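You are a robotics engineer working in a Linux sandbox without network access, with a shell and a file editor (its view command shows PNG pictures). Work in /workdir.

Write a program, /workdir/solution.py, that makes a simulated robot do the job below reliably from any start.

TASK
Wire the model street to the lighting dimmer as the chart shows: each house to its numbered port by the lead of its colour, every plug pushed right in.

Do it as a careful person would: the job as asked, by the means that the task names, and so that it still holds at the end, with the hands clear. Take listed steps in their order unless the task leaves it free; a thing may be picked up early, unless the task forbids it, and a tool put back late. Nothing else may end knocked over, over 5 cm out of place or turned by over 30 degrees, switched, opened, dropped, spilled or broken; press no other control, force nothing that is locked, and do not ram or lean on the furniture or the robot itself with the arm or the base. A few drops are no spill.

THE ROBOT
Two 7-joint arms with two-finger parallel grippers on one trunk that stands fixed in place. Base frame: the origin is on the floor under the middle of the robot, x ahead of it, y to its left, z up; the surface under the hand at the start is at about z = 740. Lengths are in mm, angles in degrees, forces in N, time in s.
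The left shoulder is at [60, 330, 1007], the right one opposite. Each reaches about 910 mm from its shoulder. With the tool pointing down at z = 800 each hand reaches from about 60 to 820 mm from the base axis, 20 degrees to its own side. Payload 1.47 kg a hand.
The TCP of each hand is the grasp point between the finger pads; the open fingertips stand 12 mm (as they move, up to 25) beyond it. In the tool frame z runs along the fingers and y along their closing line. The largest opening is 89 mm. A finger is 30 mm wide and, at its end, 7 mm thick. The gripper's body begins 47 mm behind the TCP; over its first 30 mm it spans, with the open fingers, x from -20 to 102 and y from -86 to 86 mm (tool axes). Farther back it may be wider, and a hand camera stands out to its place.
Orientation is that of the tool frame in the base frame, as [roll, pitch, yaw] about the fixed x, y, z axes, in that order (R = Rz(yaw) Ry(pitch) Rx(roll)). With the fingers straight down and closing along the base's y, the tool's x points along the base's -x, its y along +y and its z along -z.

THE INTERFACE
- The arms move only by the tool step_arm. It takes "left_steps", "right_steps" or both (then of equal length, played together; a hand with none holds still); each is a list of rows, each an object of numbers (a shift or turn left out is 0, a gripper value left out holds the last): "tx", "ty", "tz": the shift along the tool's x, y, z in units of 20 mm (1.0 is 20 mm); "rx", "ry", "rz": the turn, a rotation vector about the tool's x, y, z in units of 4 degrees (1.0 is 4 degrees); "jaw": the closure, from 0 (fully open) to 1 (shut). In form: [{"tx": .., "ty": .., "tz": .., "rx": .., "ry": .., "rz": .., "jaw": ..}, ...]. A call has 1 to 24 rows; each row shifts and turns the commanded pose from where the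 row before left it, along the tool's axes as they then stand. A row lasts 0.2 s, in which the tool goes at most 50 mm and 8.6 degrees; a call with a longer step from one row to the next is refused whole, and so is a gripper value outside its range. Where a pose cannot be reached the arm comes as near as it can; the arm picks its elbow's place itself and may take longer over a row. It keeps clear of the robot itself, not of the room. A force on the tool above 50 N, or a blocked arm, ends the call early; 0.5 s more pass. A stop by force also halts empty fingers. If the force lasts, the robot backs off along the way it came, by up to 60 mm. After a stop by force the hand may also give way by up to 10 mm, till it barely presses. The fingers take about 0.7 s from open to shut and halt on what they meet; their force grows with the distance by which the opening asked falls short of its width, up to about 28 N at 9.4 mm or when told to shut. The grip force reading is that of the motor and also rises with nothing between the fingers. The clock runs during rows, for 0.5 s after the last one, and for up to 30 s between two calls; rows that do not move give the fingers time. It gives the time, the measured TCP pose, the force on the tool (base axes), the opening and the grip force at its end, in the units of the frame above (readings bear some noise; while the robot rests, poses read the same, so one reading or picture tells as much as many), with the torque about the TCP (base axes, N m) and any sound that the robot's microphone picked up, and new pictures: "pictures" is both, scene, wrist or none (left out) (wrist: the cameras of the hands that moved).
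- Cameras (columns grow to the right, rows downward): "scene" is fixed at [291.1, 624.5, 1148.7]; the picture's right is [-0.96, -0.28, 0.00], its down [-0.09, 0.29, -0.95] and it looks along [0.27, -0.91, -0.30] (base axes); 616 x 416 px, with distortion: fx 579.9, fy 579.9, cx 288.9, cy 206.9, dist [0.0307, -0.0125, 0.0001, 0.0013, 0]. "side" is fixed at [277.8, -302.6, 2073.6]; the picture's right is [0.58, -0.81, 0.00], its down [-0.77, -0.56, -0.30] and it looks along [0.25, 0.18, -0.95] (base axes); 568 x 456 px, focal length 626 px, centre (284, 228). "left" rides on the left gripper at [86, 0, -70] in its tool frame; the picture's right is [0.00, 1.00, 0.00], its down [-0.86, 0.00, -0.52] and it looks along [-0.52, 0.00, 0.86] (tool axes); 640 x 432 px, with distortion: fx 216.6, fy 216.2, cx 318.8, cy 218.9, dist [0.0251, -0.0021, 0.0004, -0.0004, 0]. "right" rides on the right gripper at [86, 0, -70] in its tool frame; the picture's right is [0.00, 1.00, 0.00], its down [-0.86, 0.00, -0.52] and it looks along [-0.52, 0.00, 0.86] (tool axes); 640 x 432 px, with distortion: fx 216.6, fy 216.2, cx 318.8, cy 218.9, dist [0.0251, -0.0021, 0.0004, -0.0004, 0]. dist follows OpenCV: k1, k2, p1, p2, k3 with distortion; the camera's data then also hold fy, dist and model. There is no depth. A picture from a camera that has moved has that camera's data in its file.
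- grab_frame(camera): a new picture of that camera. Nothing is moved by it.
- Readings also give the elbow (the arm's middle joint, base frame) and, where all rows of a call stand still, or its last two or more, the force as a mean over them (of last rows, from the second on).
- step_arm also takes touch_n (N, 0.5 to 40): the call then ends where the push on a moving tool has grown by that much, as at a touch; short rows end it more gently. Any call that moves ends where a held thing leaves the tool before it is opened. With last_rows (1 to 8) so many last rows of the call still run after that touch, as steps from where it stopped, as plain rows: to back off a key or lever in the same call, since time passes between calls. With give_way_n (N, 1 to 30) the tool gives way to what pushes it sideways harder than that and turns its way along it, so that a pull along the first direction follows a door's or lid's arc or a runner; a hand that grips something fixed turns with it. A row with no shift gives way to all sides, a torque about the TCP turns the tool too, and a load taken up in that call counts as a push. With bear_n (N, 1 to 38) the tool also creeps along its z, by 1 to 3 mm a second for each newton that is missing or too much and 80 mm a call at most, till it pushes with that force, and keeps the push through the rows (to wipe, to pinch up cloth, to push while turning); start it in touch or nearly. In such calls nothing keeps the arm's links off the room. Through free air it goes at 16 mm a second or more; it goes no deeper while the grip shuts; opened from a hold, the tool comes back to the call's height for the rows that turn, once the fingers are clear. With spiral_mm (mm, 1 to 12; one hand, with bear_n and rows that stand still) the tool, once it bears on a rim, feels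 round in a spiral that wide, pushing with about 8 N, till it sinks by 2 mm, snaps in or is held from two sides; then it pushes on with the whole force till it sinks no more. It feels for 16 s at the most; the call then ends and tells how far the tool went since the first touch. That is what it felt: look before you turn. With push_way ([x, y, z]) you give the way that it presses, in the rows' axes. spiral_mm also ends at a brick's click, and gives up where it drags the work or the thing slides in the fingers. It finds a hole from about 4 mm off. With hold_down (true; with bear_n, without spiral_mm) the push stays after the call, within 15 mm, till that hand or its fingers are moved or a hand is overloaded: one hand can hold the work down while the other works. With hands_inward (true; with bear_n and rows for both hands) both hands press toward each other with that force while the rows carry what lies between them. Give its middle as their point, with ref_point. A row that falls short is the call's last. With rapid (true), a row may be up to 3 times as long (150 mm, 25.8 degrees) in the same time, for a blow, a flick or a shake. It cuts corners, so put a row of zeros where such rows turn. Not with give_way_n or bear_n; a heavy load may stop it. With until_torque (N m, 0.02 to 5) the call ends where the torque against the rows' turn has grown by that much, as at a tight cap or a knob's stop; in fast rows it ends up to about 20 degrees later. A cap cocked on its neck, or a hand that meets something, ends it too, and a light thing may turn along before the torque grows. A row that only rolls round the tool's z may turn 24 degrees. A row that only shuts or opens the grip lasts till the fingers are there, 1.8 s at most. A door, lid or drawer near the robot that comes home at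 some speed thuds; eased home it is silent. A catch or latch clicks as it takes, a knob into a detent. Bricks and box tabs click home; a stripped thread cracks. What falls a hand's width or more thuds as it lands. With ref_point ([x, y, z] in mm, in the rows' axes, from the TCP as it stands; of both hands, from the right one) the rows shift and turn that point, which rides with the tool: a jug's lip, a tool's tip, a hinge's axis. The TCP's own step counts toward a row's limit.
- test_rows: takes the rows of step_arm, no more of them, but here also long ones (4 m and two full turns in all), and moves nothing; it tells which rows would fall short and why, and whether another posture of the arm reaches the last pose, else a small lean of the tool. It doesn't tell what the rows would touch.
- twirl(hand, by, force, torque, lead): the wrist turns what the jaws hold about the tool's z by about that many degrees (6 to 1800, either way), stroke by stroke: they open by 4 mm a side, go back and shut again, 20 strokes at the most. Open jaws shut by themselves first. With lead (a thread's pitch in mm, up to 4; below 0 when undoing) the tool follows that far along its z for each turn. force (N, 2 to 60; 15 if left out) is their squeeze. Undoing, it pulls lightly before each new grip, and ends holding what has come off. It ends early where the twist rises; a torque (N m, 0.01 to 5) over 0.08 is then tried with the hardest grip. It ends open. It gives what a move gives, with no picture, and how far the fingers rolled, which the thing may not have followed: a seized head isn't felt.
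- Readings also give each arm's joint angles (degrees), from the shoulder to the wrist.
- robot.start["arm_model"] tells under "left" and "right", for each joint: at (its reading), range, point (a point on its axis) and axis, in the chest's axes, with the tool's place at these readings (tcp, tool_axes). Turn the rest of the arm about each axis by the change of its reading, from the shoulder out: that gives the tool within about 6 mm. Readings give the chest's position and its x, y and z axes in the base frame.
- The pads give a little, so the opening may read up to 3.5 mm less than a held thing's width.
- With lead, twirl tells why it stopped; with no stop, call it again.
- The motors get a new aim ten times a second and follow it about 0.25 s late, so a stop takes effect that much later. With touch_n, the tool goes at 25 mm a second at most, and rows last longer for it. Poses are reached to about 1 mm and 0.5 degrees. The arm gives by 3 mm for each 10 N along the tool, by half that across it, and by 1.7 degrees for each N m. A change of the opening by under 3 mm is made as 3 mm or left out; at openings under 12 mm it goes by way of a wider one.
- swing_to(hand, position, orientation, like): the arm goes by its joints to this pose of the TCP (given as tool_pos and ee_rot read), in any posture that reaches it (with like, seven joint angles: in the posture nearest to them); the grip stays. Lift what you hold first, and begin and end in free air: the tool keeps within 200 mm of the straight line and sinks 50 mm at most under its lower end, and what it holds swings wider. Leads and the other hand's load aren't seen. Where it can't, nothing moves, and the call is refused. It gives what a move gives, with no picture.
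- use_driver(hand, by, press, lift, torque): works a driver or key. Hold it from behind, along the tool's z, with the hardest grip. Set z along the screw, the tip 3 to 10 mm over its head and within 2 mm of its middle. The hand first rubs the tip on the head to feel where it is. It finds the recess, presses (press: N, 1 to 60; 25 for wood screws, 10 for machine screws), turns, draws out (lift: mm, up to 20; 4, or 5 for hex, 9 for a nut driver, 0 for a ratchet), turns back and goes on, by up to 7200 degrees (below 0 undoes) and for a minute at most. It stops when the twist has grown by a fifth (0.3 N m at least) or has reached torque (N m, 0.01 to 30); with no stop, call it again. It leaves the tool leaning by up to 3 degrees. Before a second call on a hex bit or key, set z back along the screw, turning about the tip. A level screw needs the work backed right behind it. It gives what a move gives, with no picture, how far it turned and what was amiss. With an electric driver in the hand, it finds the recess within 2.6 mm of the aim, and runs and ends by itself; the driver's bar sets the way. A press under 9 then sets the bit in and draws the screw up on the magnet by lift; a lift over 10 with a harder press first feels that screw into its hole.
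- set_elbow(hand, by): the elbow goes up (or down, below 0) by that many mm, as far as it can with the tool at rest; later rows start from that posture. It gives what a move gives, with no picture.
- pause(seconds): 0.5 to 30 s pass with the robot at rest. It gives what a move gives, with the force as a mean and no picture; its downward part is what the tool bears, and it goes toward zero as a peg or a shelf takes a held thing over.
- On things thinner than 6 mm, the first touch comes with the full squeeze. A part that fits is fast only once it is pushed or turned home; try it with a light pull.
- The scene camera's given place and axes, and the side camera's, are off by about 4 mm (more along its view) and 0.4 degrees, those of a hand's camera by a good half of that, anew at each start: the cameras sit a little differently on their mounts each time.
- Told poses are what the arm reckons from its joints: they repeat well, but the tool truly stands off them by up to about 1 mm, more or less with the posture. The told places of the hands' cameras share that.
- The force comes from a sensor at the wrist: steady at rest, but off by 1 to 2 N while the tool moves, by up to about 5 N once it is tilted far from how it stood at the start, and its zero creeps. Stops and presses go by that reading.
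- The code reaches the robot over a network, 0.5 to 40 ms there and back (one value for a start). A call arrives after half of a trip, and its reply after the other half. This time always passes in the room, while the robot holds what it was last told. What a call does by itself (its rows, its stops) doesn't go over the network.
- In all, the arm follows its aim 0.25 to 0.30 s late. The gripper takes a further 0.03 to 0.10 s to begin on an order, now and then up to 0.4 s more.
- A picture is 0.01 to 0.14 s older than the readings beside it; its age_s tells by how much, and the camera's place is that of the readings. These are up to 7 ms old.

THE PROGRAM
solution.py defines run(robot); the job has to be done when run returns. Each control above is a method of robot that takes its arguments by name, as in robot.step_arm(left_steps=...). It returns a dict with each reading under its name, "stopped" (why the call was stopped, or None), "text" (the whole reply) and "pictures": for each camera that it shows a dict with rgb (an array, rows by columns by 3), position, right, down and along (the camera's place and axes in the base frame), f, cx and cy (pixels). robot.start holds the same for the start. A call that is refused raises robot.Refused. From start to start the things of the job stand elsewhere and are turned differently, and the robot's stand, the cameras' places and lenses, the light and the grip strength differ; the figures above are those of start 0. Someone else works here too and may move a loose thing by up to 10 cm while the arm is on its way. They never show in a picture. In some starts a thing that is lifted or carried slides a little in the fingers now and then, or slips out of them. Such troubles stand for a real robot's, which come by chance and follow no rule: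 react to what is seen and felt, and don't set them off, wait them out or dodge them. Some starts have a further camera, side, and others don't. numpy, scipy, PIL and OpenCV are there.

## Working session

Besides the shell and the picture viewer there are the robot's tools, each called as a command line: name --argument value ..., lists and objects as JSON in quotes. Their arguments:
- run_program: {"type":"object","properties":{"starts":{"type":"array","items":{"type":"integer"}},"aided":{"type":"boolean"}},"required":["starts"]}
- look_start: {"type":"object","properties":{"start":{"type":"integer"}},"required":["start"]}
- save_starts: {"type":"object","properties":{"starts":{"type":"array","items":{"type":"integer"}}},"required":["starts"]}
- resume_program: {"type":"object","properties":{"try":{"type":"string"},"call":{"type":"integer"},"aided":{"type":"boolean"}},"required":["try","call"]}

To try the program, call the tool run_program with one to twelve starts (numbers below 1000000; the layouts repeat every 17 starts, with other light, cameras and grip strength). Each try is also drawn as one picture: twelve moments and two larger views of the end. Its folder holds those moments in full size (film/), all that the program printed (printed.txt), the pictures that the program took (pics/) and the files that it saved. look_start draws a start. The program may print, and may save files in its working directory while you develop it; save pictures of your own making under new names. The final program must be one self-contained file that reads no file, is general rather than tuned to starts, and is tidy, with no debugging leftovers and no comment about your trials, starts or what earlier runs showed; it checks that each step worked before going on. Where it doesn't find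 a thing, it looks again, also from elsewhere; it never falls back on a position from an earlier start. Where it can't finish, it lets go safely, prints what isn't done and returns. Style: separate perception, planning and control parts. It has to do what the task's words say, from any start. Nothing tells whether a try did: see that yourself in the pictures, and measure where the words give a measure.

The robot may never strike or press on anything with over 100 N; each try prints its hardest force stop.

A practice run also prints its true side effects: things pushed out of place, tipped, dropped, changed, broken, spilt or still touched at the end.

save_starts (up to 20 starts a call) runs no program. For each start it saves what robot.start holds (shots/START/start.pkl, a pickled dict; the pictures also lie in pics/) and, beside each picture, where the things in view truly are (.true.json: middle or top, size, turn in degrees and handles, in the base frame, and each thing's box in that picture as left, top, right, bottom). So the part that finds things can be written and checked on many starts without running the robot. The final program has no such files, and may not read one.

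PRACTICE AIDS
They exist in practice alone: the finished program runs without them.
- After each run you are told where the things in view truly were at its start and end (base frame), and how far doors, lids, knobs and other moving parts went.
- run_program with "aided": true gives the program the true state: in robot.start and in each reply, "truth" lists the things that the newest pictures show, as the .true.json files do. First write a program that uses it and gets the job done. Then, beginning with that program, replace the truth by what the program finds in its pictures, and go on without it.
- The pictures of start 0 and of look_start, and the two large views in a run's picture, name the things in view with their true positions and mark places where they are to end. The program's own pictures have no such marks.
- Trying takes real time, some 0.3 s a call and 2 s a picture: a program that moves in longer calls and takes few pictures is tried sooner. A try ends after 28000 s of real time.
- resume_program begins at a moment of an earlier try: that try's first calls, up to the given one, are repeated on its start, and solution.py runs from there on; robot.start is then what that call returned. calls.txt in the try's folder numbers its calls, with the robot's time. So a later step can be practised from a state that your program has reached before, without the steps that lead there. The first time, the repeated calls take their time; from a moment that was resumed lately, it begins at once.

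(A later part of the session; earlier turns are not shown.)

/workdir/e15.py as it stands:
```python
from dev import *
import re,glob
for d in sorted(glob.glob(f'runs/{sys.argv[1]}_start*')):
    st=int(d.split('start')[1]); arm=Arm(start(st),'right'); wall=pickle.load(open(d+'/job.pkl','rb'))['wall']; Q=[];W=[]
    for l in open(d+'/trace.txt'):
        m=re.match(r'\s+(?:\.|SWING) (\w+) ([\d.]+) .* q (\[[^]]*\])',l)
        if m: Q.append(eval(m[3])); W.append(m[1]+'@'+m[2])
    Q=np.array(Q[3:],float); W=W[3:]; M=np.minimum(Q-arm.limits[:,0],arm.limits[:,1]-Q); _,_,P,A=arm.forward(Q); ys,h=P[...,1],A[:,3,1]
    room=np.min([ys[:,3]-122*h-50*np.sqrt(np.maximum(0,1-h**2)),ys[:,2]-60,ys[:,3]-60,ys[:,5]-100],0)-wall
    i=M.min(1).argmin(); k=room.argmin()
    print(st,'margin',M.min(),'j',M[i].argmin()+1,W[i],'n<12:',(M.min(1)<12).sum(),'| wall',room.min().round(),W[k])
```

View /workdir/v/a.png

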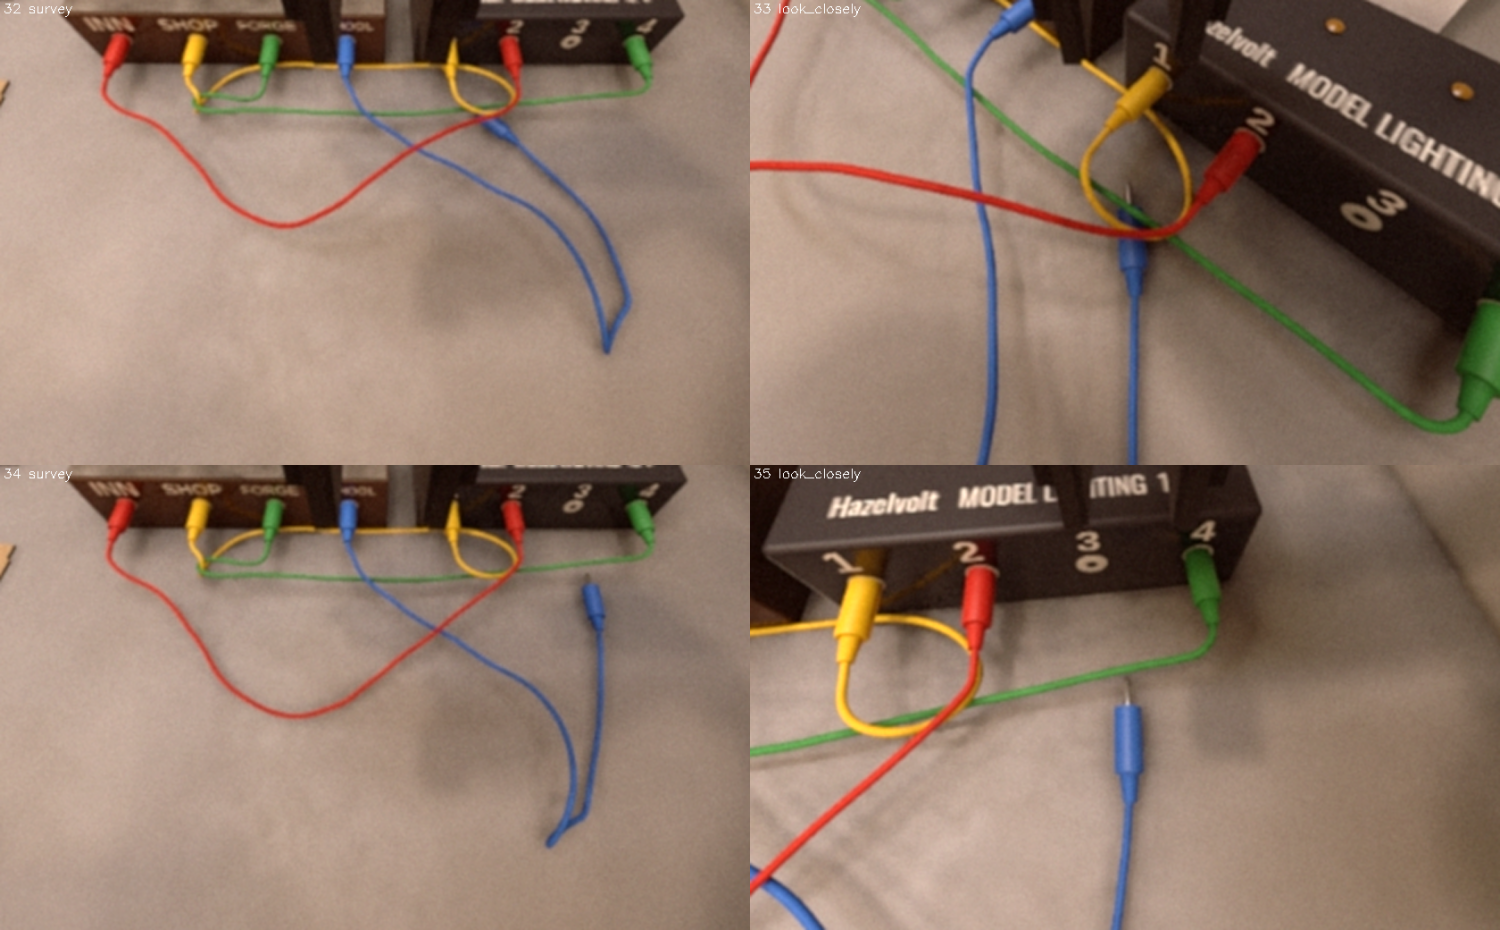

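run_program --starts '[51,54,55,56,57,58,59,61,62,63,64,66]'

```text
start 51: the program ran to its end; ended at 551 s after 255 calls; force stops 0; side effects: none; picture: runs/023_start51/film.png
truly, at the start (base frame, mm): red lead middle [512.0, 50.0, 742.0]; red jack plug middle [488.0, -77.0, 746.0], turned 159.0 degrees; red jack plug middle [446.0, -60.0, 746.0], turned 159.0 degrees; yellow lead middle [581.0, -378.0, 743.0]; yellow jack plug middle [605.0, -251.0, 746.0], turned -21.0 degrees; yellow jack plug middle [648.0, -268.0, 746.0], turned -21.0 degrees; green lead middle [608.0, -46.0, 742.0]; green jack plug middle [635.0, -173.0, 746.0], turned -178.0 degrees; green jack plug middle [590.0, -174.0, 746.0], turned -178.0 degrees; blue lead middle [546.0, -273.0, 742.0]; blue jack plug middle [482.0, -161.0, 746.0], turned 20.0 degrees; blue jack plug middle [525.0, -146.0, 746.0], turned 20.0 degrees; flat card box inner wall middle [573.0, 194.0, 741.0], turned to 0.0 degrees (shut 90.0, open 0.0); flat card box left front ear middle [467.0, 248.0, 741.0], turned to -0.0 degrees (shut 90.0, open 0.0); flat card box wall top middle [573.0, 221.0, 741.0], turned to -0.0 degrees (shut 90.0, open 0.0); flat card box front wall middle [573.0, 249.0, 741.0], turned to -0.0 degrees (shut 90.0, open 0.0)
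truly, at the end (base frame, mm): red lead middle [563.0, -90.0, 754.0]; red jack plug middle [656.0, 66.0, 774.0], turned -90.0 degrees; red jack plug middle [657.0, -246.0, 774.0], turned -90.0 degrees; yellow lead middle [644.0, -120.0, 752.0]; yellow jack plug middle [657.0, -196.0, 774.0], turned -90.0 degrees; yellow jack plug middle [657.0, 6.0, 774.0], turned -90.0 degrees; green lead middle [555.0, -201.0, 757.0]; green jack plug middle [657.0, -54.0, 774.0], turned -90.0 degrees; green jack plug middle [655.0, -346.0, 774.0], turned -90.0 degrees; blue lead middle [566.0, -230.0, 755.0]; blue jack plug middle [657.0, -114.0, 774.0], turned -90.0 degrees; blue jack plug middle [657.0, -296.0, 774.0], turned -90.0 degrees; wiring chart middle [904.0, -117.0, 873.0], turned -80.0 degrees; flat card box left side middle [467.0, 350.0, 741.0], turned to -0.0 degrees (shut 90.0, open 0.0); flat card box left front ear middle [467.0, 248.0, 741.0], turned to 0.0 degrees (shut 90.0, open 0.0); flat card box left back ear middle [467.0, 451.0, 741.0], turned to -0.0 degrees (shut 90.0, open 0.0)
truly, parts that move: flat card box inner wall turns from 90 (shut) to 0 (open) degrees: 0 at the start, 0 to 0 on the way, 0 at the end; flat card box left front ear turns from 90 (shut) to 0 (open) degrees: -0 at the start, -0 to -0 on the way, 0 at the end; flat card box wall top turns from 90 (shut) to 0 (open) degrees: -0 at the start, -0 to -0 on the way, 0 at the end; flat card box front wall turns from 90 (shut) to 0 (open) degrees: -0 at the start, -0 to -0 on the way, -0 at the end; flat card box left side turns from 90 (shut) to 0 (open) degrees: -0 at the start, -0 to -0 on the way, -0 at the end; flat card box left back ear turns from 90 (shut) to 0 (open) degrees: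 0 at the start, 0 to 0 on the way, -0 at the end; flat card box right front ear turns from 90 (shut) to 0 (open) degrees: -0 at the start, -0 to -0 on the way, 0 at the end

start 54: the program ran to its end; ended at 521 s after 240 calls; force stops 0; side effects: none; picture: runs/023_start54/film.png
truly, at the start (base frame, mm): red lead middle [518.0, 20.0, 743.0]; red jack plug middle [494.0, -110.0, 746.0], turned 168.0 degrees; red jack plug middle [457.0, -89.0, 746.0], turned 160.0 degrees; yellow lead middle [600.0, -419.0, 742.0]; yellow jack plug middle [602.0, -307.0, 746.0], turned 13.0 degrees; yellow jack plug middle [646.0, -297.0, 746.0], turned 13.0 degrees; green lead middle [559.0, -19.0, 742.0]; green jack plug middle [593.0, -142.0, 746.0], turned -179.0 degrees; green jack plug middle [548.0, -149.0, 746.0], turned -178.0 degrees; blue lead middle [482.0, -382.0, 742.0]; blue jack plug middle [433.0, -262.0, 746.0], turned 12.0 degrees; blue jack plug middle [478.0, -253.0, 746.0], turned 12.0 degrees; flat card box inner wall middle [573.0, 194.0, 741.0], turned to 0.0 degrees (shut 90.0, open 0.0); flat card box left front ear middle [467.0, 248.0, 741.0], turned to -0.0 degrees (shut 90.0, open 0.0); flat card box wall top middle [573.0, 221.0, 741.0], turned to -0.0 degrees (shut 90.0, open 0.0); flat card box front wall middle [573.0, 249.0, 741.0], turned to -0.0 degrees (shut 90.0, open 0.0)
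truly, at the end (base frame, mm): red lead middle [589.0, -74.0, 757.0]; red jack plug middle [657.0, -246.0, 774.0], turned -90.0 degrees; red jack plug middle [657.0, 66.0, 774.0], turned -90.0 degrees; yellow lead middle [603.0, -121.0, 760.0]; yellow jack plug middle [657.0, 6.0, 774.0], turned -90.0 degrees; yellow jack plug middle [656.0, -196.0, 774.0], turned -90.0 degrees; green lead middle [556.0, -201.0, 751.0]; green jack plug middle [656.0, -54.0, 774.0], turned -90.0 degrees; green jack plug middle [657.0, -346.0, 774.0], turned -90.0 degrees; blue lead middle [556.0, -206.0, 757.0]; blue jack plug middle [657.0, -114.0, 774.0], turned -90.0 degrees; blue jack plug middle [657.0, -296.0, 774.0], turned -90.0 degrees; wiring chart middle [919.0, -254.0, 873.0], turned -101.0 degrees; flat card box left side middle [467.0, 350.0, 741.0], turned to -0.0 degrees (shut 90.0, open 0.0); flat card box left front ear middle [467.0, 248.0, 741.0], turned to -0.0 degrees (shut 90.0, open 0.0); flat card box left back ear middle [467.0, 451.0, 741.0], turned to 0.0 degrees (shut 90.0, open 0.0)
truly, parts that move: flat card box inner wall turns from 90 (shut) to 0 (open) degrees: 0 at the start, 0 to 0 on the way, 0 at the end; flat card box left front ear turns from 90 (shut) to 0 (open) degrees: -0 at the start, -0 to -0 on the way, -0 at the end; flat card box wall top turns from 90 (shut) to 0 (open) degrees: -0 at the start, -0 to -0 on the way, -0 at the end; flat card box front wall turns from 90 (shut) to 0 (open) degrees: -0 at the start, -0 to -0 on the way, -0 at the end; flat card box left side turns from 90 (shut) to 0 (open) degrees: -0 at the start, -0 to -0 on the way, -0 at the end; flat card box left back ear turns from 90 (shut) to 0 (open) degrees: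 0 at the start, 0 to 0 on the way, 0 at the end; flat card box right front ear turns from 90 (shut) to 0 (open) degrees: -0 at the start, -0 to -0 on the way, -0 at the end

start 55: the program ran to its end; ended at 0 s after 1 calls; force stops 0; side effects: none; picture: runs/023_start55/film.png
truly, at the start (base frame, mm): red lead middle [462.0, 62.0, 742.0]; red jack plug middle [500.0, -61.0, 746.0], turned -173.0 degrees; red jack plug middle [455.0, -67.0, 746.0], turned -173.0 degrees; yellow lead middle [622.0, -421.0, 742.0]; yellow jack plug middle [544.0, -318.0, 746.0], turned 27.0 degrees; yellow jack plug middle [584.0, -298.0, 746.0], turned 27.0 degrees; green lead middle [535.0, -48.0, 742.0]; green jack plug middle [510.0, -158.0, 746.0], turned -178.0 degrees; green jack plug middle [465.0, -159.0, 746.0], turned -178.0 degrees; blue lead middle [477.0, -463.0, 742.0]; blue jack plug middle [440.0, -341.0, 746.0], turned 8.0 degrees; blue jack plug middle [485.0, -334.0, 746.0], turned 8.0 degrees; flat card box inner wall middle [573.0, 144.0, 741.0], turned to 0.0 degrees (shut 90.0, open 0.0); flat card box wall top middle [573.0, 171.0, 741.0], turned to -0.0 degrees (shut 90.0, open 0.0); flat card box front wall middle [573.0, 199.0, 741.0], turned to -0.0 degrees (shut 90.0, open 0.0); flat card box left front ear middle [467.0, 198.0, 741.0], turned to -0.0 degrees (shut 90.0, open 0.0)
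truly, at the end (base frame, mm): red lead middle [462.0, 62.0, 742.0]; red jack plug middle [500.0, -61.0, 746.0], turned -173.0 degrees; red jack plug middle [455.0, -67.0, 746.0], turned -173.0 degrees; yellow lead middle [622.0, -421.0, 742.0]; yellow jack plug middle [544.0, -318.0, 746.0], turned 27.0 degrees; yellow jack plug middle [584.0, -298.0, 746.0], turned 27.0 degrees; green lead middle [535.0, -48.0, 742.0]; green jack plug middle [510.0, -158.0, 746.0], turned -178.0 degrees; green jack plug middle [465.0, -159.0, 746.0], turned -178.0 degrees; blue lead middle [477.0, -463.0, 742.0]; blue jack plug middle [440.0, -341.0, 746.0], turned 8.0 degrees; blue jack plug middle [485.0, -334.0, 746.0], turned 8.0 degrees; flat card box inner wall middle [573.0, 144.0, 741.0], turned to 0.0 degrees (shut 90.0, open 0.0); flat card box wall top middle [573.0, 171.0, 741.0], turned to -0.0 degrees (shut 90.0, open 0.0); flat card box front wall middle [573.0, 199.0, 741.0], turned to -0.0 degrees (shut 90.0, open 0.0); flat card box left front ear middle [467.0, 198.0, 741.0], turned to -0.0 degrees (shut 90.0, open 0.0)
truly, parts that move: flat card box inner wall turns from 90 (shut) to 0 (open) degrees: 0 at the start, 0 to 0 on the way, 0 at the end; flat card box wall top turns from 90 (shut) to 0 (open) degrees: -0 at the start, -0 to -0 on the way, -0 at the end; flat card box front wall turns from 90 (shut) to 0 (open) degrees: -0 at the start, -0 to -0 on the way, -0 at the end; flat card box left front ear turns from 90 (shut) to 0 (open) degrees: -0 at the start, -0 to -0 on the way, -0 at the end
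Giving up: the arm has no room for this move.
          ~~~~~~~~~~~~~~~~~~~^^^^^^^^^^^^^^^^^^^^^^^^^^^^^^^^^^^^^^^^^^^^^^^^^^^^^^^^^^^^^
  File "solution.py", line 1778, in call
    g = f(**k)
           ~~~~~~~~~~~~^^
Refused: -0.0011273957158961512 is not a number from 0 to 1

start 56: the program ran to its end; ended at 582 s after 247 calls; force stops 0; side effects: none; picture: runs/023_start56/film.png
truly, at the start (base frame, mm): red lead middle [454.0, 34.0, 742.0]; red jack plug middle [500.0, -87.0, 746.0], turned -169.0 degrees; red jack plug middle [455.0, -95.0, 746.0], turned -169.0 degrees; yellow lead middle [517.0, -396.0, 742.0]; yellow jack plug middle [482.0, -271.0, 746.0], turned 6.0 degrees; yellow jack plug middle [527.0, -267.0, 746.0], turned 6.0 degrees; green lead middle [620.0, -7.0, 742.0]; green jack plug middle [628.0, -139.0, 746.0], turned 161.0 degrees; green jack plug middle [585.0, -125.0, 746.0], turned 161.0 degrees; blue lead middle [528.0, -304.0, 743.0]; blue jack plug middle [479.0, -184.0, 746.0], turned 10.0 degrees; blue jack plug middle [525.0, -175.0, 746.0], turned 11.0 degrees; flat card box inner wall middle [573.0, 194.0, 741.0], turned to 0.0 degrees (shut 90.0, open 0.0); flat card box left front ear middle [467.0, 248.0, 741.0], turned to -0.0 degrees (shut 90.0, open 0.0); flat card box wall top middle [573.0, 221.0, 741.0], turned to -0.0 degrees (shut 90.0, open 0.0); flat card box front wall middle [573.0, 249.0, 741.0], turned to -0.0 degrees (shut 90.0, open 0.0)
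truly, at the end (base frame, mm): red lead middle [561.0, -89.0, 754.0]; red jack plug middle [657.0, 66.0, 774.0], turned -90.0 degrees; red jack plug middle [657.0, -246.0, 774.0], turned -90.0 degrees; yellow lead middle [573.0, -111.0, 757.0]; yellow jack plug middle [657.0, -196.0, 774.0], turned -90.0 degrees; yellow jack plug middle [657.0, 6.0, 774.0], turned -90.0 degrees; green lead middle [556.0, -200.0, 755.0]; green jack plug middle [657.0, -54.0, 774.0], turned -90.0 degrees; green jack plug middle [657.0, -346.0, 774.0], turned -90.0 degrees; blue lead middle [541.0, -218.0, 752.0]; blue jack plug middle [657.0, -114.0, 774.0], turned -90.0 degrees; blue jack plug middle [657.0, -296.0, 774.0], turned -90.0 degrees; wiring chart middle [877.0, -126.0, 873.0], turned -90.0 degrees; flat card box left side middle [467.0, 350.0, 741.0], turned to -0.0 degrees (shut 90.0, open 0.0); flat card box left front ear middle [467.0, 248.0, 741.0], turned to -0.0 degrees (shut 90.0, open 0.0); flat card box left back ear middle [467.0, 451.0, 741.0], turned to 0.0 degrees (shut 90.0, open 0.0)
truly, parts that move: flat card box inner wall turns from 90 (shut) to 0 (open) degrees: 0 at the start, 0 to 0 on the way, 0 at the end; flat card box left front ear turns from 90 (shut) to 0 (open) degrees: -0 at the start, -0 to -0 on the way, -0 at the end; flat card box wall top turns from 90 (shut) to 0 (open) degrees: -0 at the start, -0 to -0 on the way, -0 at the end; flat card box front wall turns from 90 (shut) to 0 (open) degrees: -0 at the start, -0 to -0 on the way, -0 at the end; flat card box left side turns from 90 (shut) to 0 (open) degrees: -0 at the start, -0 to -0 on the way, -0 at the end; flat card box left back ear turns from 90 (shut) to 0 (open) degrees: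 0 at the start, 0 to 0 on the way, 0 at the end; flat card box right front ear turns from 90 (shut) to 0 (open) degrees: -0 at the start, -0 to -0 on the way, -0 at the end

start 57: the program ran to its end; ended at 582 s after 257 calls; force stops 0; side effects: none; picture: runs/023_start57/film.png
truly, at the start (base frame, mm): red lead middle [363.0, 21.0, 740.0]; red jack plug middle [440.0, -82.0, 746.0], turned -153.0 degrees; red jack plug middle [399.0, -103.0, 746.0], turned -153.0 degrees; yellow lead middle [583.0, -408.0, 742.0]; yellow jack plug middle [526.0, -293.0, 746.0], turned 16.0 degrees; yellow jack plug middle [569.0, -280.0, 746.0], turned 16.0 degrees; green lead middle [589.0, 46.0, 742.0]; green jack plug middle [602.0, -87.0, 746.0], turned 157.0 degrees; green jack plug middle [560.0, -69.0, 746.0], turned 157.0 degrees; blue lead middle [418.0, -338.0, 742.0]; blue jack plug middle [383.0, -213.0, 746.0], turned 5.0 degrees; blue jack plug middle [428.0, -209.0, 746.0], turned 5.0 degrees; flat card box inner wall middle [523.0, 194.0, 741.0], turned to 0.0 degrees (shut 90.0, open 0.0); flat card box left front ear middle [417.0, 248.0, 741.0], turned to -0.0 degrees (shut 90.0, open 0.0); flat card box wall top middle [523.0, 221.0, 741.0], turned to -0.0 degrees (shut 90.0, open 0.0); flat card box front wall middle [523.0, 249.0, 741.0], turned to -0.0 degrees (shut 90.0, open 0.0)
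truly, at the end (base frame, mm): red lead middle [510.0, -94.0, 758.0]; red jack plug middle [607.0, 66.0, 774.0], turned -90.0 degrees; red jack plug middle [607.0, -246.0, 774.0], turned -90.0 degrees; yellow lead middle [526.0, -103.0, 756.0]; yellow jack plug middle [606.0, 6.0, 774.0], turned -90.0 degrees; yellow jack plug middle [607.0, -196.0, 774.0], turned -90.0 degrees; green lead middle [505.0, -204.0, 752.0]; green jack plug middle [606.0, -54.0, 774.0], turned -90.0 degrees; green jack plug middle [607.0, -346.0, 774.0], turned -90.0 degrees; blue lead middle [529.0, -227.0, 756.0]; blue jack plug middle [607.0, -114.0, 774.0], turned -90.0 degrees; blue jack plug middle [607.0, -296.0, 774.0], turned -90.0 degrees; wiring chart middle [859.0, -150.0, 873.0], turned -96.0 degrees; flat card box left side middle [417.0, 350.0, 741.0], turned to -0.0 degrees (shut 90.0, open 0.0); flat card box left front ear middle [417.0, 248.0, 741.0], turned to -0.0 degrees (shut 90.0, open 0.0); flat card box left back ear middle [417.0, 451.0, 741.0], turned to 0.0 degrees (shut 90.0, open 0.0)
truly, parts that move: flat card box inner wall turns from 90 (shut) to 0 (open) degrees: 0 at the start, 0 to 0 on the way, 0 at the end; flat card box left front ear turns from 90 (shut) to 0 (open) degrees: -0 at the start, -0 to -0 on the way, -0 at the end; flat card box wall top turns from 90 (shut) to 0 (open) degrees: -0 at the start, -0 to -0 on the way, -0 at the end; flat card box front wall turns from 90 (shut) to 0 (open) degrees: -0 at the start, -0 to -0 on the way, -0 at the end; flat card box left side turns from 90 (shut) to 0 (open) degrees: -0 at the start, -0 to -0 on the way, -0 at the end; flat card box left back ear turns from 90 (shut) to 0 (open) degrees: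 0 at the start, 0 to 0 on the way, 0 at the end; flat card box right front ear turns from 90 (shut) to 0 (open) degrees: -0 at the start, -0 to -0 on the way, -0 at the end
Trying again: the fingers do not hold what they should.

start 58: the program ran to its end; ended at 758 s after 306 calls; force stops 0; side effects: none; picture: runs/023_start58/film.png
truly, at the start (base frame, mm): red lead middle [540.0, 80.0, 743.0]; red jack plug middle [514.0, -47.0, 746.0], turned 158.0 degrees; red jack plug middle [471.0, -27.0, 746.0], turned 160.0 degrees; yellow lead middle [562.0, -421.0, 743.0]; yellow jack plug middle [549.0, -294.0, 746.0], turned -26.0 degrees; yellow jack plug middle [589.0, -313.0, 746.0], turned -26.0 degrees; green lead middle [502.0, 53.0, 743.0]; green jack plug middle [602.0, -31.0, 746.0], turned -141.0 degrees; green jack plug middle [566.0, -58.0, 746.0], turned -143.0 degrees; blue lead middle [601.0, -339.0, 742.0]; blue jack plug middle [582.0, -211.0, 746.0], turned -2.0 degrees; blue jack plug middle [628.0, -212.0, 746.0], turned -2.0 degrees; flat card box inner wall middle [573.0, 194.0, 741.0], turned to 0.0 degrees (shut 90.0, open 0.0); flat card box left front ear middle [467.0, 248.0, 741.0], turned to -0.0 degrees (shut 90.0, open 0.0); flat card box wall top middle [573.0, 221.0, 741.0], turned to -0.0 degrees (shut 90.0, open 0.0); flat card box front wall middle [573.0, 249.0, 741.0], turned to -0.0 degrees (shut 90.0, open 0.0)
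truly, at the end (base frame, mm): red lead middle [614.0, -68.0, 754.0]; red jack plug middle [657.0, -246.0, 774.0], turned -90.0 degrees; red jack plug middle [657.0, 66.0, 774.0], turned -90.0 degrees; yellow lead middle [571.0, -119.0, 754.0]; yellow jack plug middle [656.0, 6.0, 773.0], turned -90.0 degrees; yellow jack plug middle [657.0, -196.0, 774.0], turned -90.0 degrees; green lead middle [555.0, -195.0, 757.0]; green jack plug middle [657.0, -54.0, 774.0], turned -90.0 degrees; green jack plug middle [657.0, -346.0, 774.0], turned -90.0 degrees; blue lead middle [550.0, -223.0, 752.0]; blue jack plug middle [657.0, -114.0, 774.0], turned -90.0 degrees; blue jack plug middle [656.0, -296.0, 774.0], turned -90.0 degrees; wiring chart middle [917.0, -225.0, 873.0], turned -101.0 degrees; flat card box left side middle [467.0, 350.0, 741.0], turned to -0.0 degrees (shut 90.0, open 0.0); flat card box left front ear middle [467.0, 248.0, 741.0], turned to -0.0 degrees (shut 90.0, open 0.0); flat card box left back ear middle [467.0, 451.0, 741.0], turned to 0.0 degrees (shut 90.0, open 0.0)
truly, parts that move: flat card box inner wall turns from 90 (shut) to 0 (open) degrees: 0 at the start, 0 to 0 on the way, 0 at the end; flat card box left front ear turns from 90 (shut) to 0 (open) degrees: -0 at the start, -0 to -0 on the way, -0 at the end; flat card box wall top turns from 90 (shut) to 0 (open) degrees: -0 at the start, -0 to -0 on the way, -0 at the end; flat card box front wall turns from 90 (shut) to 0 (open) degrees: -0 at the start, -0 to -0 on the way, -0 at the end; flat card box left side turns from 90 (shut) to 0 (open) degrees: -0 at the start, -0 to -0 on the way, -0 at the end; flat card box left back ear turns from 90 (shut) to 0 (open) degrees: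 0 at the start, 0 to 0 on the way, 0 at the end; flat card box right front ear turns from 90 (shut) to 0 (open) degrees: -0 at the start, -0 to -0 on the way, -0 at the end
Trying again: the fingers landed on something.

start 59: the program ran to its end; ended at 567 s after 244 calls; force stops 0; side effects: none; picture: runs/023_start59/film.png
truly, at the start (base frame, mm): red lead middle [490.0, 20.0, 742.0]; red jack plug middle [497.0, -108.0, 746.0], turned 173.0 degrees; red jack plug middle [452.0, -103.0, 746.0], turned 173.0 degrees; yellow lead middle [567.0, -427.0, 742.0]; yellow jack plug middle [554.0, -303.0, 746.0], turned -15.0 degrees; yellow jack plug middle [597.0, -315.0, 746.0], turned -15.0 degrees; green lead middle [571.0, 85.0, 742.0]; green jack plug middle [606.0, -33.0, 746.0], turned -166.0 degrees; green jack plug middle [562.0, -44.0, 746.0], turned -166.0 degrees; blue lead middle [450.0, -341.0, 742.0]; blue jack plug middle [440.0, -212.0, 746.0], turned -6.0 degrees; blue jack plug middle [485.0, -217.0, 746.0], turned -6.0 degrees; flat card box left front ear middle [467.0, 248.0, 741.0], turned to -0.0 degrees (shut 90.0, open 0.0); flat card box inner wall middle [573.0, 194.0, 741.0], turned to 0.0 degrees (shut 90.0, open 0.0); flat card box wall top middle [573.0, 221.0, 741.0], turned to 0.0 degrees (shut 90.0, open 0.0); flat card box front wall middle [573.0, 249.0, 741.0], turned to -0.0 degrees (shut 90.0, open 0.0)
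truly, at the end (base frame, mm): red lead middle [602.0, -73.0, 758.0]; red jack plug middle [657.0, -246.0, 774.0], turned -90.0 degrees; red jack plug middle [657.0, 66.0, 774.0], turned -90.0 degrees; yellow lead middle [569.0, -122.0, 753.0]; yellow jack plug middle [657.0, 6.0, 774.0], turned -90.0 degrees; yellow jack plug middle [657.0, -196.0, 774.0], turned -90.0 degrees; green lead middle [557.0, -196.0, 750.0]; green jack plug middle [657.0, -54.0, 774.0], turned -90.0 degrees; green jack plug middle [656.0, -346.0, 774.0], turned -90.0 degrees; blue lead middle [557.0, -207.0, 758.0]; blue jack plug middle [657.0, -114.0, 774.0], turned -90.0 degrees; blue jack plug middle [657.0, -296.0, 774.0], turned -90.0 degrees; wiring chart middle [877.0, -181.0, 873.0], turned -98.0 degrees; flat card box left side middle [467.0, 350.0, 742.0], turned to -0.0 degrees (shut 90.0, open 0.0); flat card box left front ear middle [467.0, 248.0, 741.0], turned to -0.0 degrees (shut 90.0, open 0.0); flat card box left back ear middle [467.0, 451.0, 742.0], turned to 0.0 degrees (shut 90.0, open 0.0)
truly, parts that move: flat card box left front ear turns from 90 (shut) to 0 (open) degrees: -0 at the start, -0 to -0 on the way, -0 at the end; flat card box inner wall turns from 90 (shut) to 0 (open) degrees: 0 at the start, 0 to 0 on the way, 0 at the end; flat card box wall top turns from 90 (shut) to 0 (open) degrees: 0 at the start, 0 to 0 on the way, 0 at the end; flat card box front wall turns from 90 (shut) to 0 (open) degrees: -0 at the start, -0 to -0 on the way, -0 at the end; flat card box left side turns from 90 (shut) to 0 (open) degrees: -0 at the start, -0 to -0 on the way, -0 at the end; flat card box left back ear turns from 90 (shut) to 0 (open) degrees: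 0 at the start, 0 to 0 on the way, 0 at the end; flat card box right front ear turns from 90 (shut) to 0 (open) degrees: -0 at the start, -0 to -0 on the way, -0 at the end
Trying again: the fingers landed on something.

start 61: the program ran to its end; ended at 24 s after 12 calls; force stops 0; side effects: none; picture: runs/023_start61/film.png
truly, at the start (base frame, mm): red lead middle [433.0, 42.0, 742.0]; red jack plug middle [409.0, -84.0, 746.0], turned 159.0 degrees; red jack plug middle [366.0, -68.0, 746.0], turned 159.0 degrees; yellow lead middle [513.0, -287.0, 743.0]; yellow jack plug middle [509.0, -157.0, 746.0], turned -14.0 degrees; yellow jack plug middle [555.0, -166.0, 746.0], turned -6.0 degrees; green lead middle [529.0, 48.0, 742.0]; green jack plug middle [536.0, -83.0, 746.0], turned 163.0 degrees; green jack plug middle [493.0, -70.0, 746.0], turned 163.0 degrees; blue lead middle [505.0, -355.0, 743.0]; blue jack plug middle [470.0, -233.0, 746.0], turned 6.0 degrees; blue jack plug middle [515.0, -225.0, 746.0], turned -2.0 degrees; flat card box inner wall middle [473.0, 194.0, 741.0], turned to 0.0 degrees (shut 90.0, open 0.0); flat card box wall top middle [473.0, 221.0, 741.0], turned to -0.0 degrees (shut 90.0, open 0.0); flat card box left front ear middle [367.0, 248.0, 741.0], turned to -0.0 degrees (shut 90.0, open 0.0); flat card box front wall middle [473.0, 249.0, 741.0], turned to -0.0 degrees (shut 90.0, open 0.0)
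truly, at the end (base frame, mm): red lead middle [433.0, 42.0, 742.0]; red jack plug middle [409.0, -84.0, 746.0], turned 159.0 degrees; red jack plug middle [366.0, -68.0, 746.0], turned 159.0 degrees; yellow lead middle [513.0, -287.0, 743.0]; yellow jack plug middle [509.0, -157.0, 746.0], turned -14.0 degrees; yellow jack plug middle [555.0, -166.0, 746.0], turned -6.0 degrees; green lead middle [529.0, 48.0, 742.0]; green jack plug middle [536.0, -83.0, 746.0], turned 163.0 degrees; green jack plug middle [493.0, -70.0, 746.0], turned 163.0 degrees; blue lead middle [505.0, -355.0, 743.0]; blue jack plug middle [470.0, -233.0, 746.0], turned 6.0 degrees; blue jack plug middle [515.0, -225.0, 746.0], turned -2.0 degrees; flat card box left side middle [367.0, 350.0, 741.0], turned to -0.0 degrees (shut 90.0, open 0.0); flat card box left front ear middle [367.0, 248.0, 741.0], turned to -0.0 degrees (shut 90.0, open 0.0); flat card box left back ear middle [367.0, 451.0, 741.0], turned to 0.0 degrees (shut 90.0, open 0.0); flat card box middle [473.0, 350.0, 741.0], turned 0.0 degrees
truly, parts that move: flat card box inner wall turns from 90 (shut) to 0 (open) degrees: 0 at the start, 0 to 0 on the way, 0 at the end; flat card box wall top turns from 90 (shut) to 0 (open) degrees: -0 at the start, -0 to -0 on the way, -0 at the end; flat card box left front ear turns from 90 (shut) to 0 (open) degrees: -0 at the start, -0 to -0 on the way, -0 at the end; flat card box front wall turns from 90 (shut) to 0 (open) degrees: -0 at the start, -0 to -0 on the way, -0 at the end; flat card box left side turns from 90 (shut) to 0 (open) degrees: -0 at the start, -0 to -0 on the way, -0 at the end; flat card box left back ear turns from 90 (shut) to 0 (open) degrees: 0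 at the start, 0 to 0 on the way, 0 at the end
Giving up: it found no way there; nothing moved.
Not done: none of the wiring.

start 62: the program ran to its end; ended at 89 s after 34 calls; force stops 0; side effects: none; picture: runs/023_start62/film.png
truly, at the start (base frame, mm): red lead middle [340.0, 61.0, 742.0]; red jack plug middle [366.0, -65.0, 746.0], turned -178.0 degrees; red jack plug middle [321.0, -66.0, 746.0], turned -178.0 degrees; yellow lead middle [492.0, -350.0, 742.0]; yellow jack plug middle [494.0, -221.0, 746.0], turned -11.0 degrees; yellow jack plug middle [538.0, -229.0, 746.0], turned -11.0 degrees; green lead middle [464.0, 0.0, 742.0]; green jack plug middle [465.0, -130.0, 746.0], turned 170.0 degrees; green jack plug middle [420.0, -122.0, 746.0], turned 170.0 degrees; blue lead middle [351.0, -299.0, 742.0]; blue jack plug middle [338.0, -170.0, 746.0], turned -5.0 degrees; blue jack plug middle [383.0, -174.0, 746.0], turned -5.0 degrees; flat card box inner wall middle [473.0, 194.0, 741.0], turned to 0.0 degrees (shut 90.0, open 0.0); flat card box wall top middle [473.0, 221.0, 741.0], turned to -0.0 degrees (shut 90.0, open 0.0); flat card box front wall middle [473.0, 249.0, 741.0], turned to -0.0 degrees (shut 90.0, open 0.0); flat card box right front ear middle [579.0, 248.0, 741.0], turned to -0.0 degrees (shut 90.0, open 0.0)
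truly, at the end (base frame, mm): red lead middle [340.0, 61.0, 742.0]; red jack plug middle [366.0, -65.0, 746.0], turned -178.0 degrees; red jack plug middle [321.0, -66.0, 746.0], turned -178.0 degrees; yellow lead middle [492.0, -350.0, 742.0]; yellow jack plug middle [494.0, -221.0, 746.0], turned -11.0 degrees; yellow jack plug middle [538.0, -229.0, 746.0], turned -11.0 degrees; green lead middle [464.0, 0.0, 742.0]; green jack plug middle [465.0, -130.0, 746.0], turned 170.0 degrees; green jack plug middle [420.0, -122.0, 746.0], turned 170.0 degrees; blue lead middle [351.0, -299.0, 742.0]; blue jack plug middle [338.0, -170.0, 746.0], turned -5.0 degrees; blue jack plug middle [383.0, -174.0, 746.0], turned -5.0 degrees; flat card box left side middle [367.0, 350.0, 741.0], turned to -0.0 degrees (shut 90.0, open 0.0); flat card box left front ear middle [367.0, 248.0, 741.0], turned to -0.0 degrees (shut 90.0, open 0.0); flat card box left back ear middle [367.0, 451.0, 741.0], turned to 0.0 degrees (shut 90.0, open 0.0); flat card box middle [473.0, 350.0, 741.0], turned 0.0 degrees
truly, parts that move: flat card box inner wall turns from 90 (shut) to 0 (open) degrees: 0 at the start, 0 to 0 on the way, 0 at the end; flat card box wall top turns from 90 (shut) to 0 (open) degrees: -0 at the start, -0 to -0 on the way, -0 at the end; flat card box front wall turns from 90 (shut) to 0 (open) degrees: -0 at the start, -0 to -0 on the way, -0 at the end; flat card box right front ear turns from 90 (shut) to 0 (open) degrees: -0 at the start, -0 to -0 on the way, -0 at the end; flat card box left side turns from 90 (shut) to 0 (open) degrees: -0 at the start, -0 to -0 on the way, -0 at the end; flat card box left front ear turns from 90 (shut) to 0 (open) degrees: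 -0 at the start, -0 to -0 on the way, -0 at the end; flat card box left back ear turns from 90 (shut) to 0 (open) degrees: 0 at the start, 0 to 0 on the way, 0 at the end
Giving up: the chart could not be read.
          ~~~~~~~~~~~~~~~~~~~^^^^^^^^^^^^^^^^^^^^^^^^^^^^^^^^^^^^^^^^^^^^^^^^^^^^^^^^^^^^^
  File "solution.py", line 1778, in call
    g = f(**k)
           ~~~~~~~~~~~~^^
Refused: -0.0011273957158961512 is not a number from 0 to 1

start 63: the program ran to its end; ended at 603 s after 259 calls; force stops 0; side effects: none; picture: runs/023_start63/film.png
truly, at the start (base frame, mm): red lead middle [499.0, 41.0, 742.0]; red jack plug middle [518.0, -87.0, 746.0], turned 178.0 degrees; red jack plug middle [472.0, -85.0, 746.0], turned 178.0 degrees; yellow lead middle [598.0, -396.0, 743.0]; yellow jack plug middle [578.0, -268.0, 746.0], turned -1.0 degrees; yellow jack plug middle [624.0, -269.0, 746.0], turned -2.0 degrees; green lead middle [590.0, -41.0, 742.0]; green jack plug middle [609.0, -169.0, 746.0], turned 178.0 degrees; green jack plug middle [563.0, -168.0, 746.0], turned 178.0 degrees; blue lead middle [534.0, -286.0, 742.0]; blue jack plug middle [467.0, -175.0, 746.0], turned 21.0 degrees; blue jack plug middle [509.0, -159.0, 746.0], turned 21.0 degrees; flat card box inner wall middle [573.0, 194.0, 741.0], turned to 0.0 degrees (shut 90.0, open 0.0); flat card box left front ear middle [467.0, 248.0, 741.0], turned to -0.0 degrees (shut 90.0, open 0.0); flat card box wall top middle [573.0, 221.0, 741.0], turned to -0.0 degrees (shut 90.0, open 0.0); flat card box front wall middle [573.0, 249.0, 741.0], turned to -0.0 degrees (shut 90.0, open 0.0)
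truly, at the end (base frame, mm): red lead middle [570.0, -85.0, 753.0]; red jack plug middle [657.0, 66.0, 774.0], turned -90.0 degrees; red jack plug middle [657.0, -246.0, 774.0], turned -90.0 degrees; yellow lead middle [650.0, -114.0, 754.0]; yellow jack plug middle [657.0, -196.0, 774.0], turned -90.0 degrees; yellow jack plug middle [657.0, 6.0, 774.0], turned -90.0 degrees; green lead middle [555.0, -200.0, 755.0]; green jack plug middle [657.0, -54.0, 774.0], turned -90.0 degrees; green jack plug middle [657.0, -346.0, 774.0], turned -90.0 degrees; blue lead middle [572.0, -235.0, 753.0]; blue jack plug middle [657.0, -114.0, 774.0], turned -90.0 degrees; blue jack plug middle [657.0, -296.0, 774.0], turned -90.0 degrees; wiring chart middle [875.0, -89.0, 873.0], turned -85.0 degrees; flat card box left side middle [467.0, 350.0, 741.0], turned to -0.0 degrees (shut 90.0, open 0.0); flat card box left front ear middle [467.0, 248.0, 741.0], turned to -0.0 degrees (shut 90.0, open 0.0); flat card box left back ear middle [467.0, 451.0, 741.0], turned to 0.0 degrees (shut 90.0, open 0.0)
truly, parts that move: flat card box inner wall turns from 90 (shut) to 0 (open) degrees: 0 at the start, 0 to 0 on the way, 0 at the end; flat card box left front ear turns from 90 (shut) to 0 (open) degrees: -0 at the start, -0 to -0 on the way, -0 at the end; flat card box wall top turns from 90 (shut) to 0 (open) degrees: -0 at the start, -0 to -0 on the way, -0 at the end; flat card box front wall turns from 90 (shut) to 0 (open) degrees: -0 at the start, -0 to -0 on the way, -0 at the end; flat card box left side turns from 90 (shut) to 0 (open) degrees: -0 at the start, -0 to -0 on the way, -0 at the end; flat card box left back ear turns from 90 (shut) to 0 (open) degrees: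 0 at the start, 0 to 0 on the way, 0 at the end; flat card box right front ear turns from 90 (shut) to 0 (open) degrees: -0 at the start, -0 to -0 on the way, -0 at the end

start 64: the program ran to its end; ended at 480 s after 213 calls; force stops 0; side effects: none; picture: runs/023_start64/film.png
truly, at the start (base frame, mm): red lead middle [467.0, 107.0, 742.0]; red jack plug middle [505.0, -17.0, 746.0], turned -173.0 degrees; red jack plug middle [459.0, -22.0, 746.0], turned -173.0 degrees; yellow lead middle [622.0, -296.0, 742.0]; yellow jack plug middle [617.0, -167.0, 746.0], turned -7.0 degrees; yellow jack plug middle [661.0, -173.0, 746.0], turned -7.0 degrees; green lead middle [597.0, 56.0, 742.0]; green jack plug middle [622.0, -74.0, 746.0], turned 169.0 degrees; green jack plug middle [578.0, -66.0, 746.0], turned 169.0 degrees; blue lead middle [397.0, -361.0, 728.0]; blue jack plug middle [432.0, -238.0, 746.0], turned -32.0 degrees; blue jack plug middle [473.0, -263.0, 746.0], turned -32.0 degrees; flat card box inner wall middle [573.0, 194.0, 741.0], turned to 0.0 degrees (shut 90.0, open 0.0); flat card box left front ear middle [467.0, 248.0, 741.0], turned to -0.0 degrees (shut 90.0, open 0.0); flat card box wall top middle [573.0, 221.0, 741.0], turned to -0.0 degrees (shut 90.0, open 0.0); flat card box front wall middle [573.0, 249.0, 741.0], turned to -0.0 degrees (shut 90.0, open 0.0)
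truly, at the end (base frame, mm): red lead middle [561.0, -90.0, 754.0]; red jack plug middle [657.0, 66.0, 774.0], turned -90.0 degrees; red jack plug middle [657.0, -246.0, 774.0], turned -90.0 degrees; yellow lead middle [636.0, -115.0, 760.0]; yellow jack plug middle [657.0, -196.0, 774.0], turned -90.0 degrees; yellow jack plug middle [657.0, 6.0, 774.0], turned -90.0 degrees; green lead middle [556.0, -201.0, 752.0]; green jack plug middle [657.0, -54.0, 774.0], turned -90.0 degrees; green jack plug middle [657.0, -346.0, 774.0], turned -90.0 degrees; blue lead middle [554.0, -209.0, 756.0]; blue jack plug middle [657.0, -114.0, 774.0], turned -90.0 degrees; blue jack plug middle [657.0, -296.0, 774.0], turned -90.0 degrees; wiring chart middle [939.0, -96.0, 873.0], turned -101.0 degrees; flat card box left side middle [467.0, 350.0, 741.0], turned to -0.0 degrees (shut 90.0, open 0.0); flat card box left front ear middle [467.0, 248.0, 741.0], turned to 0.0 degrees (shut 90.0, open 0.0); flat card box left back ear middle [467.0, 451.0, 741.0], turned to -0.0 degrees (shut 90.0, open 0.0)
truly, parts that move: flat card box inner wall turns from 90 (shut) to 0 (open) degrees: 0 at the start, 0 to 0 on the way, 0 at the end; flat card box left front ear turns from 90 (shut) to 0 (open) degrees: -0 at the start, -0 to -0 on the way, 0 at the end; flat card box wall top turns from 90 (shut) to 0 (open) degrees: -0 at the start, -0 to -0 on the way, 0 at the end; flat card box front wall turns from 90 (shut) to 0 (open) degrees: -0 at the start, -0 to -0 on the way, -0 at the end; flat card box left side turns from 90 (shut) to 0 (open) degrees: -0 at the start, -0 to -0 on the way, -0 at the end; flat card box left back ear turns from 90 (shut) to 0 (open) degrees: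 0 at the start, 0 to 0 on the way, -0 at the end; flat card box right front ear turns from 90 (shut) to 0 (open) degrees: -0 at the start, -0 to -0 on the way, -0 at the end

start 66: the program ran to its end; ended at 547 s after 244 calls; force stops 0; side effects: none; picture: runs/023_start66/film.png
truly, at the start (base frame, mm): red lead middle [517.0, -95.0, 742.0]; red jack plug middle [482.0, -220.0, 746.0], turned 154.0 degrees; red jack plug middle [441.0, -200.0, 746.0], turned 154.0 degrees; yellow lead middle [575.0, -487.0, 742.0]; yellow jack plug middle [529.0, -366.0, 746.0], turned 11.0 degrees; yellow jack plug middle [573.0, -358.0, 746.0], turned 11.0 degrees; green lead middle [623.0, -67.0, 742.0]; green jack plug middle [638.0, -195.0, 746.0], turned 176.0 degrees; green jack plug middle [592.0, -192.0, 746.0], turned 176.0 degrees; blue lead middle [467.0, -501.0, 742.0]; blue jack plug middle [439.0, -375.0, 746.0], turned 2.0 degrees; blue jack plug middle [485.0, -373.0, 746.0], turned 2.0 degrees; flat card box left front ear middle [467.0, 148.0, 741.0], turned to -0.0 degrees (shut 90.0, open 0.0); flat card box inner wall middle [573.0, 94.0, 741.0], turned to 0.0 degrees (shut 90.0, open 0.0); flat card box wall top middle [573.0, 121.0, 741.0], turned to -0.0 degrees (shut 90.0, open 0.0); flat card box front wall middle [573.0, 149.0, 741.0], turned to -0.0 degrees (shut 90.0, open 0.0)
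truly, at the end (base frame, mm): red lead middle [570.0, -190.0, 770.0]; red jack plug middle [657.0, -346.0, 774.0], turned -90.0 degrees; red jack plug middle [657.0, -34.0, 774.0], turned -90.0 degrees; yellow lead middle [563.0, -204.0, 750.0]; yellow jack plug middle [657.0, -94.0, 774.0], turned -90.0 degrees; yellow jack plug middle [657.0, -296.0, 774.0], turned -90.0 degrees; green lead middle [555.0, -298.0, 754.0]; green jack plug middle [657.0, -154.0, 774.0], turned -90.0 degrees; green jack plug middle [657.0, -446.0, 774.0], turned -90.0 degrees; blue lead middle [537.0, -307.0, 754.0]; blue jack plug middle [656.0, -214.0, 774.0], turned -90.0 degrees; blue jack plug middle [657.0, -396.0, 774.0], turned -90.0 degrees; wiring chart middle [960.0, -340.0, 873.0], turned -87.0 degrees; flat card box left back ear middle [467.0, 351.0, 742.0], turned to -0.0 degrees (shut 90.0, open 0.0); flat card box left side middle [467.0, 250.0, 742.0], turned to -0.0 degrees (shut 90.0, open 0.0); flat card box left lid wing middle [477.0, 451.0, 741.0], turned to 0.0 degrees (shut 90.0, open 0.0)
truly, parts that move: flat card box left front ear turns from 90 (shut) to 0 (open) degrees: -0 at the start, -0 to -0 on the way, -0 at the end; flat card box inner wall turns from 90 (shut) to 0 (open) degrees: 0 at the start, 0 to 0 on the way, 0 at the end; flat card box wall top turns from 90 (shut) to 0 (open) degrees: -0 at the start, -0 to -0 on the way, 0 at the end; flat card box front wall turns from 90 (shut) to 0 (open) degrees: -0 at the start, -0 to -0 on the way, -0 at the end; flat card box left back ear turns from 90 (shut) to 0 (open) degrees: 0 at the start, 0 to 0 on the way, -0 at the end; flat card box left side turns from 90 (shut) to 0 (open) degrees: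 -0 at the start, -0 to -0 on the way, -0 at the end; flat card box left lid wing turns from 90 (shut) to 0 (open) degrees: 0 at the start, 0 to 0 on the way, 0 at the end; flat card box right front ear turns from 90 (shut) to 0 (open) degrees: -0 at the start, -0 to -0 on the way, -0 at the end
Trying again: the fingers landed on something.
```

```bash
cd /workdir && python3 sm.py 023 | cut -c1-420; python3 e15.py 023
```

```text
023_start51 551.3 ^ | y l-20 t291 spiral >6 ^ | g l20 >-55 ^ | g >-347 ^ | y:L12hi 18,12 ^ | y >-197 ^ | r >66 ^ | r >-247 ^ | b:L4 e-18 48,24 ^ | b spiral NOSNAP >-297 SH:True ^ | b e-12 t249 >-115 
   gaps 0.6 0.8(q0.78) 1.8 1.1 1.0 -0.0(q0.65) 3.3 1.3 (1)
023_start54 521.1 ^ ^ | y:L26 -12,12 ^ | y l-20 spiral >-195 ^ | y t305 >7 ^ | g:L4 e-35 -12,12 ^ | g >-53 ^ | g >-346 ^ | b >-296 ^ | b t259 >-113 ^ | r >-246 ^ | r >67 
   gaps -1.2 -0.0 1.6 1.3 0.4 0.2(q0.77) 1.2 1.1 (1)
023_start55 0 !Giving up: the arm has no room for this move. 
   gaps  (0)
023_start56 581.6 ^ | g l15 spiral >-55 ^ | g >-347 ^ | r >65 ^ | r >-247 ^ | b >-297 ^ | b:L12hi 24,-12 ^ | b spiral >-115 ^ | y:L4 -18,0 ^ | y:L7 0,-66 ^ | y >-197 ^ | y:L12 e24 18,-12 ^ | y t286 spiral >5 
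   gaps 0.6 1.0 2.0 1.7 -0.4 -1.0 0.3 0.2 (1)
023_start57 581.9 ^ | y l-15 spiral >-196 ^ | g:L12 l25 -42,-42 ^ | g >-54 ^ | g:L12 -6,-18 ^ | g >-346 ^ ^ | y:L26 !the fingers do not hold what they should. ^ | y e-20 t335 >6 ^ | r >66 ^ | r >-246 ^ | b t264 spiral >-114 ^ | b:L4 30,-24 ^ | b >-296 
   gaps 0.0 1.4 1.5 0.6 -0.1 -0.5 0.5 0.2 (1)
023_start58 758.0 ^ | b l-15 spiral >-295 ^ | b t272 >-113 ^ | g >-53 ^ | g >-345 ^ ^ | y:L12hi e-34 touch:slide 54,96 ^ | r >67 ^ | r >-245 ^ | y:L4 -84,36 ^ | y:L4 e-18 -36,36 ^ | y:L4 !the fingers landed on something. ^ | y:L4 -36,-36 ^ | y >-195 ^ ^ | y:L12 e25 -66,36 touch:go_up ^ | y:L4 e-47 12,-24 ^ | y t307 spiral >7 
   gaps -0.3 0.2 0.5 0.1 0.6 -0.2 0.7 1.1 (1)
023_start59 566.8 ^ | g spiral >-54 ^ | g >-346 ^ | y:L12 e24 0,18 ^ | y >-196 ^ | y e-29 t302 !the fingers landed on something. ^ | y:L7 e-23 -18,-12 ^ | y t276 >6 ^ | r >-246 ^ | r spiral >66 ^ | b >-296 ^ | b t276 >-114 
   gaps -0.4 -0.1 0.9 0.4 0.7 0.2 1.5 0.9 (1)
023_start61 24.2 !Giving up: it found no way there; nothing moved. !Not done: none of the wiring. 
   gaps  (0)
023_start62 88.5 LEAN:read_wiring LEAN:travel !Giving up: the chart could not be read. 
   gaps  (0)
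023_start63 603.2 ^ | y l-15 t272 spiral >5 ^ | g spiral >-55 ^ | g >-347 ^ | y:L12 24,18 ^ | y >-197 ^ | r >65 ^ | r >-247 ^ | b:L4 66,18 ^ | b:L4 e-15 -12,-18 ^ | b >-297 ^ | b:L12hi e-11 24,0 ^ | b t256 spiral >-115 
   gaps 0.8 1.0(q0.71) 2.3 1.6 -0.0 -1.5(q0.60) 0.6 0.3 (1)
023_start64 480.2 ^ | g >-55 ^ | y:L26 -48,72 ^ | g spiral >-347 ^ | y t270 spiral >5 ^ | y >-197 ^ | r >65 ^ | r >-247 ^ | b >-297 ^ | b t301 spiral >-115 
   gaps 0.7 0.6(q0.68) 1.8 0.8 0.3 -0.3(q0.69) 1.2 0.9 (1)
023_start66 547.2 ^ | g l20 spiral >-153 ^ | g >-444 ^ | y:L12 24,6 ^ | y spiral >-295 ^ | y t274 spiral >-93 ^ | b >-394 ^ | b >-213 ^ | r >-34 ^ | r:L4 e-24 !the fingers landed on something. ^ | r:L4 e-24 -48,30 ^ | r:L7 e-41 short -6,18 ^ | r >-345 
   gaps -1.9 -1.1 -0.1 -0.1 0.1 -0.1(q0.79) 1.1 0.7 (1)
51 margin 11.0 j 7 go_up@486.4 n<12: 1 | wall 20.0 travel@551.3
54 margin 10.0 j 7 go_up@371.9 n<12: 2 | wall 28.0 go_above@336.1Traceback (most recent call last):
  File "/workdir/e15.py", line 8, in <module>
    Q=np.array(Q[3:],float); W=W[3:]; M=np.minimum(Q-arm.limits[:,0],arm.limits[:,1]-Q); _,_,P,A=arm.forward(Q); ys,h=P[...,1],A[:,3,1]
                                                   ~^~~~~~~~~~~~~~~~
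ValueError: operands could not be broadcast together with shapes (0,) (7,) 
```

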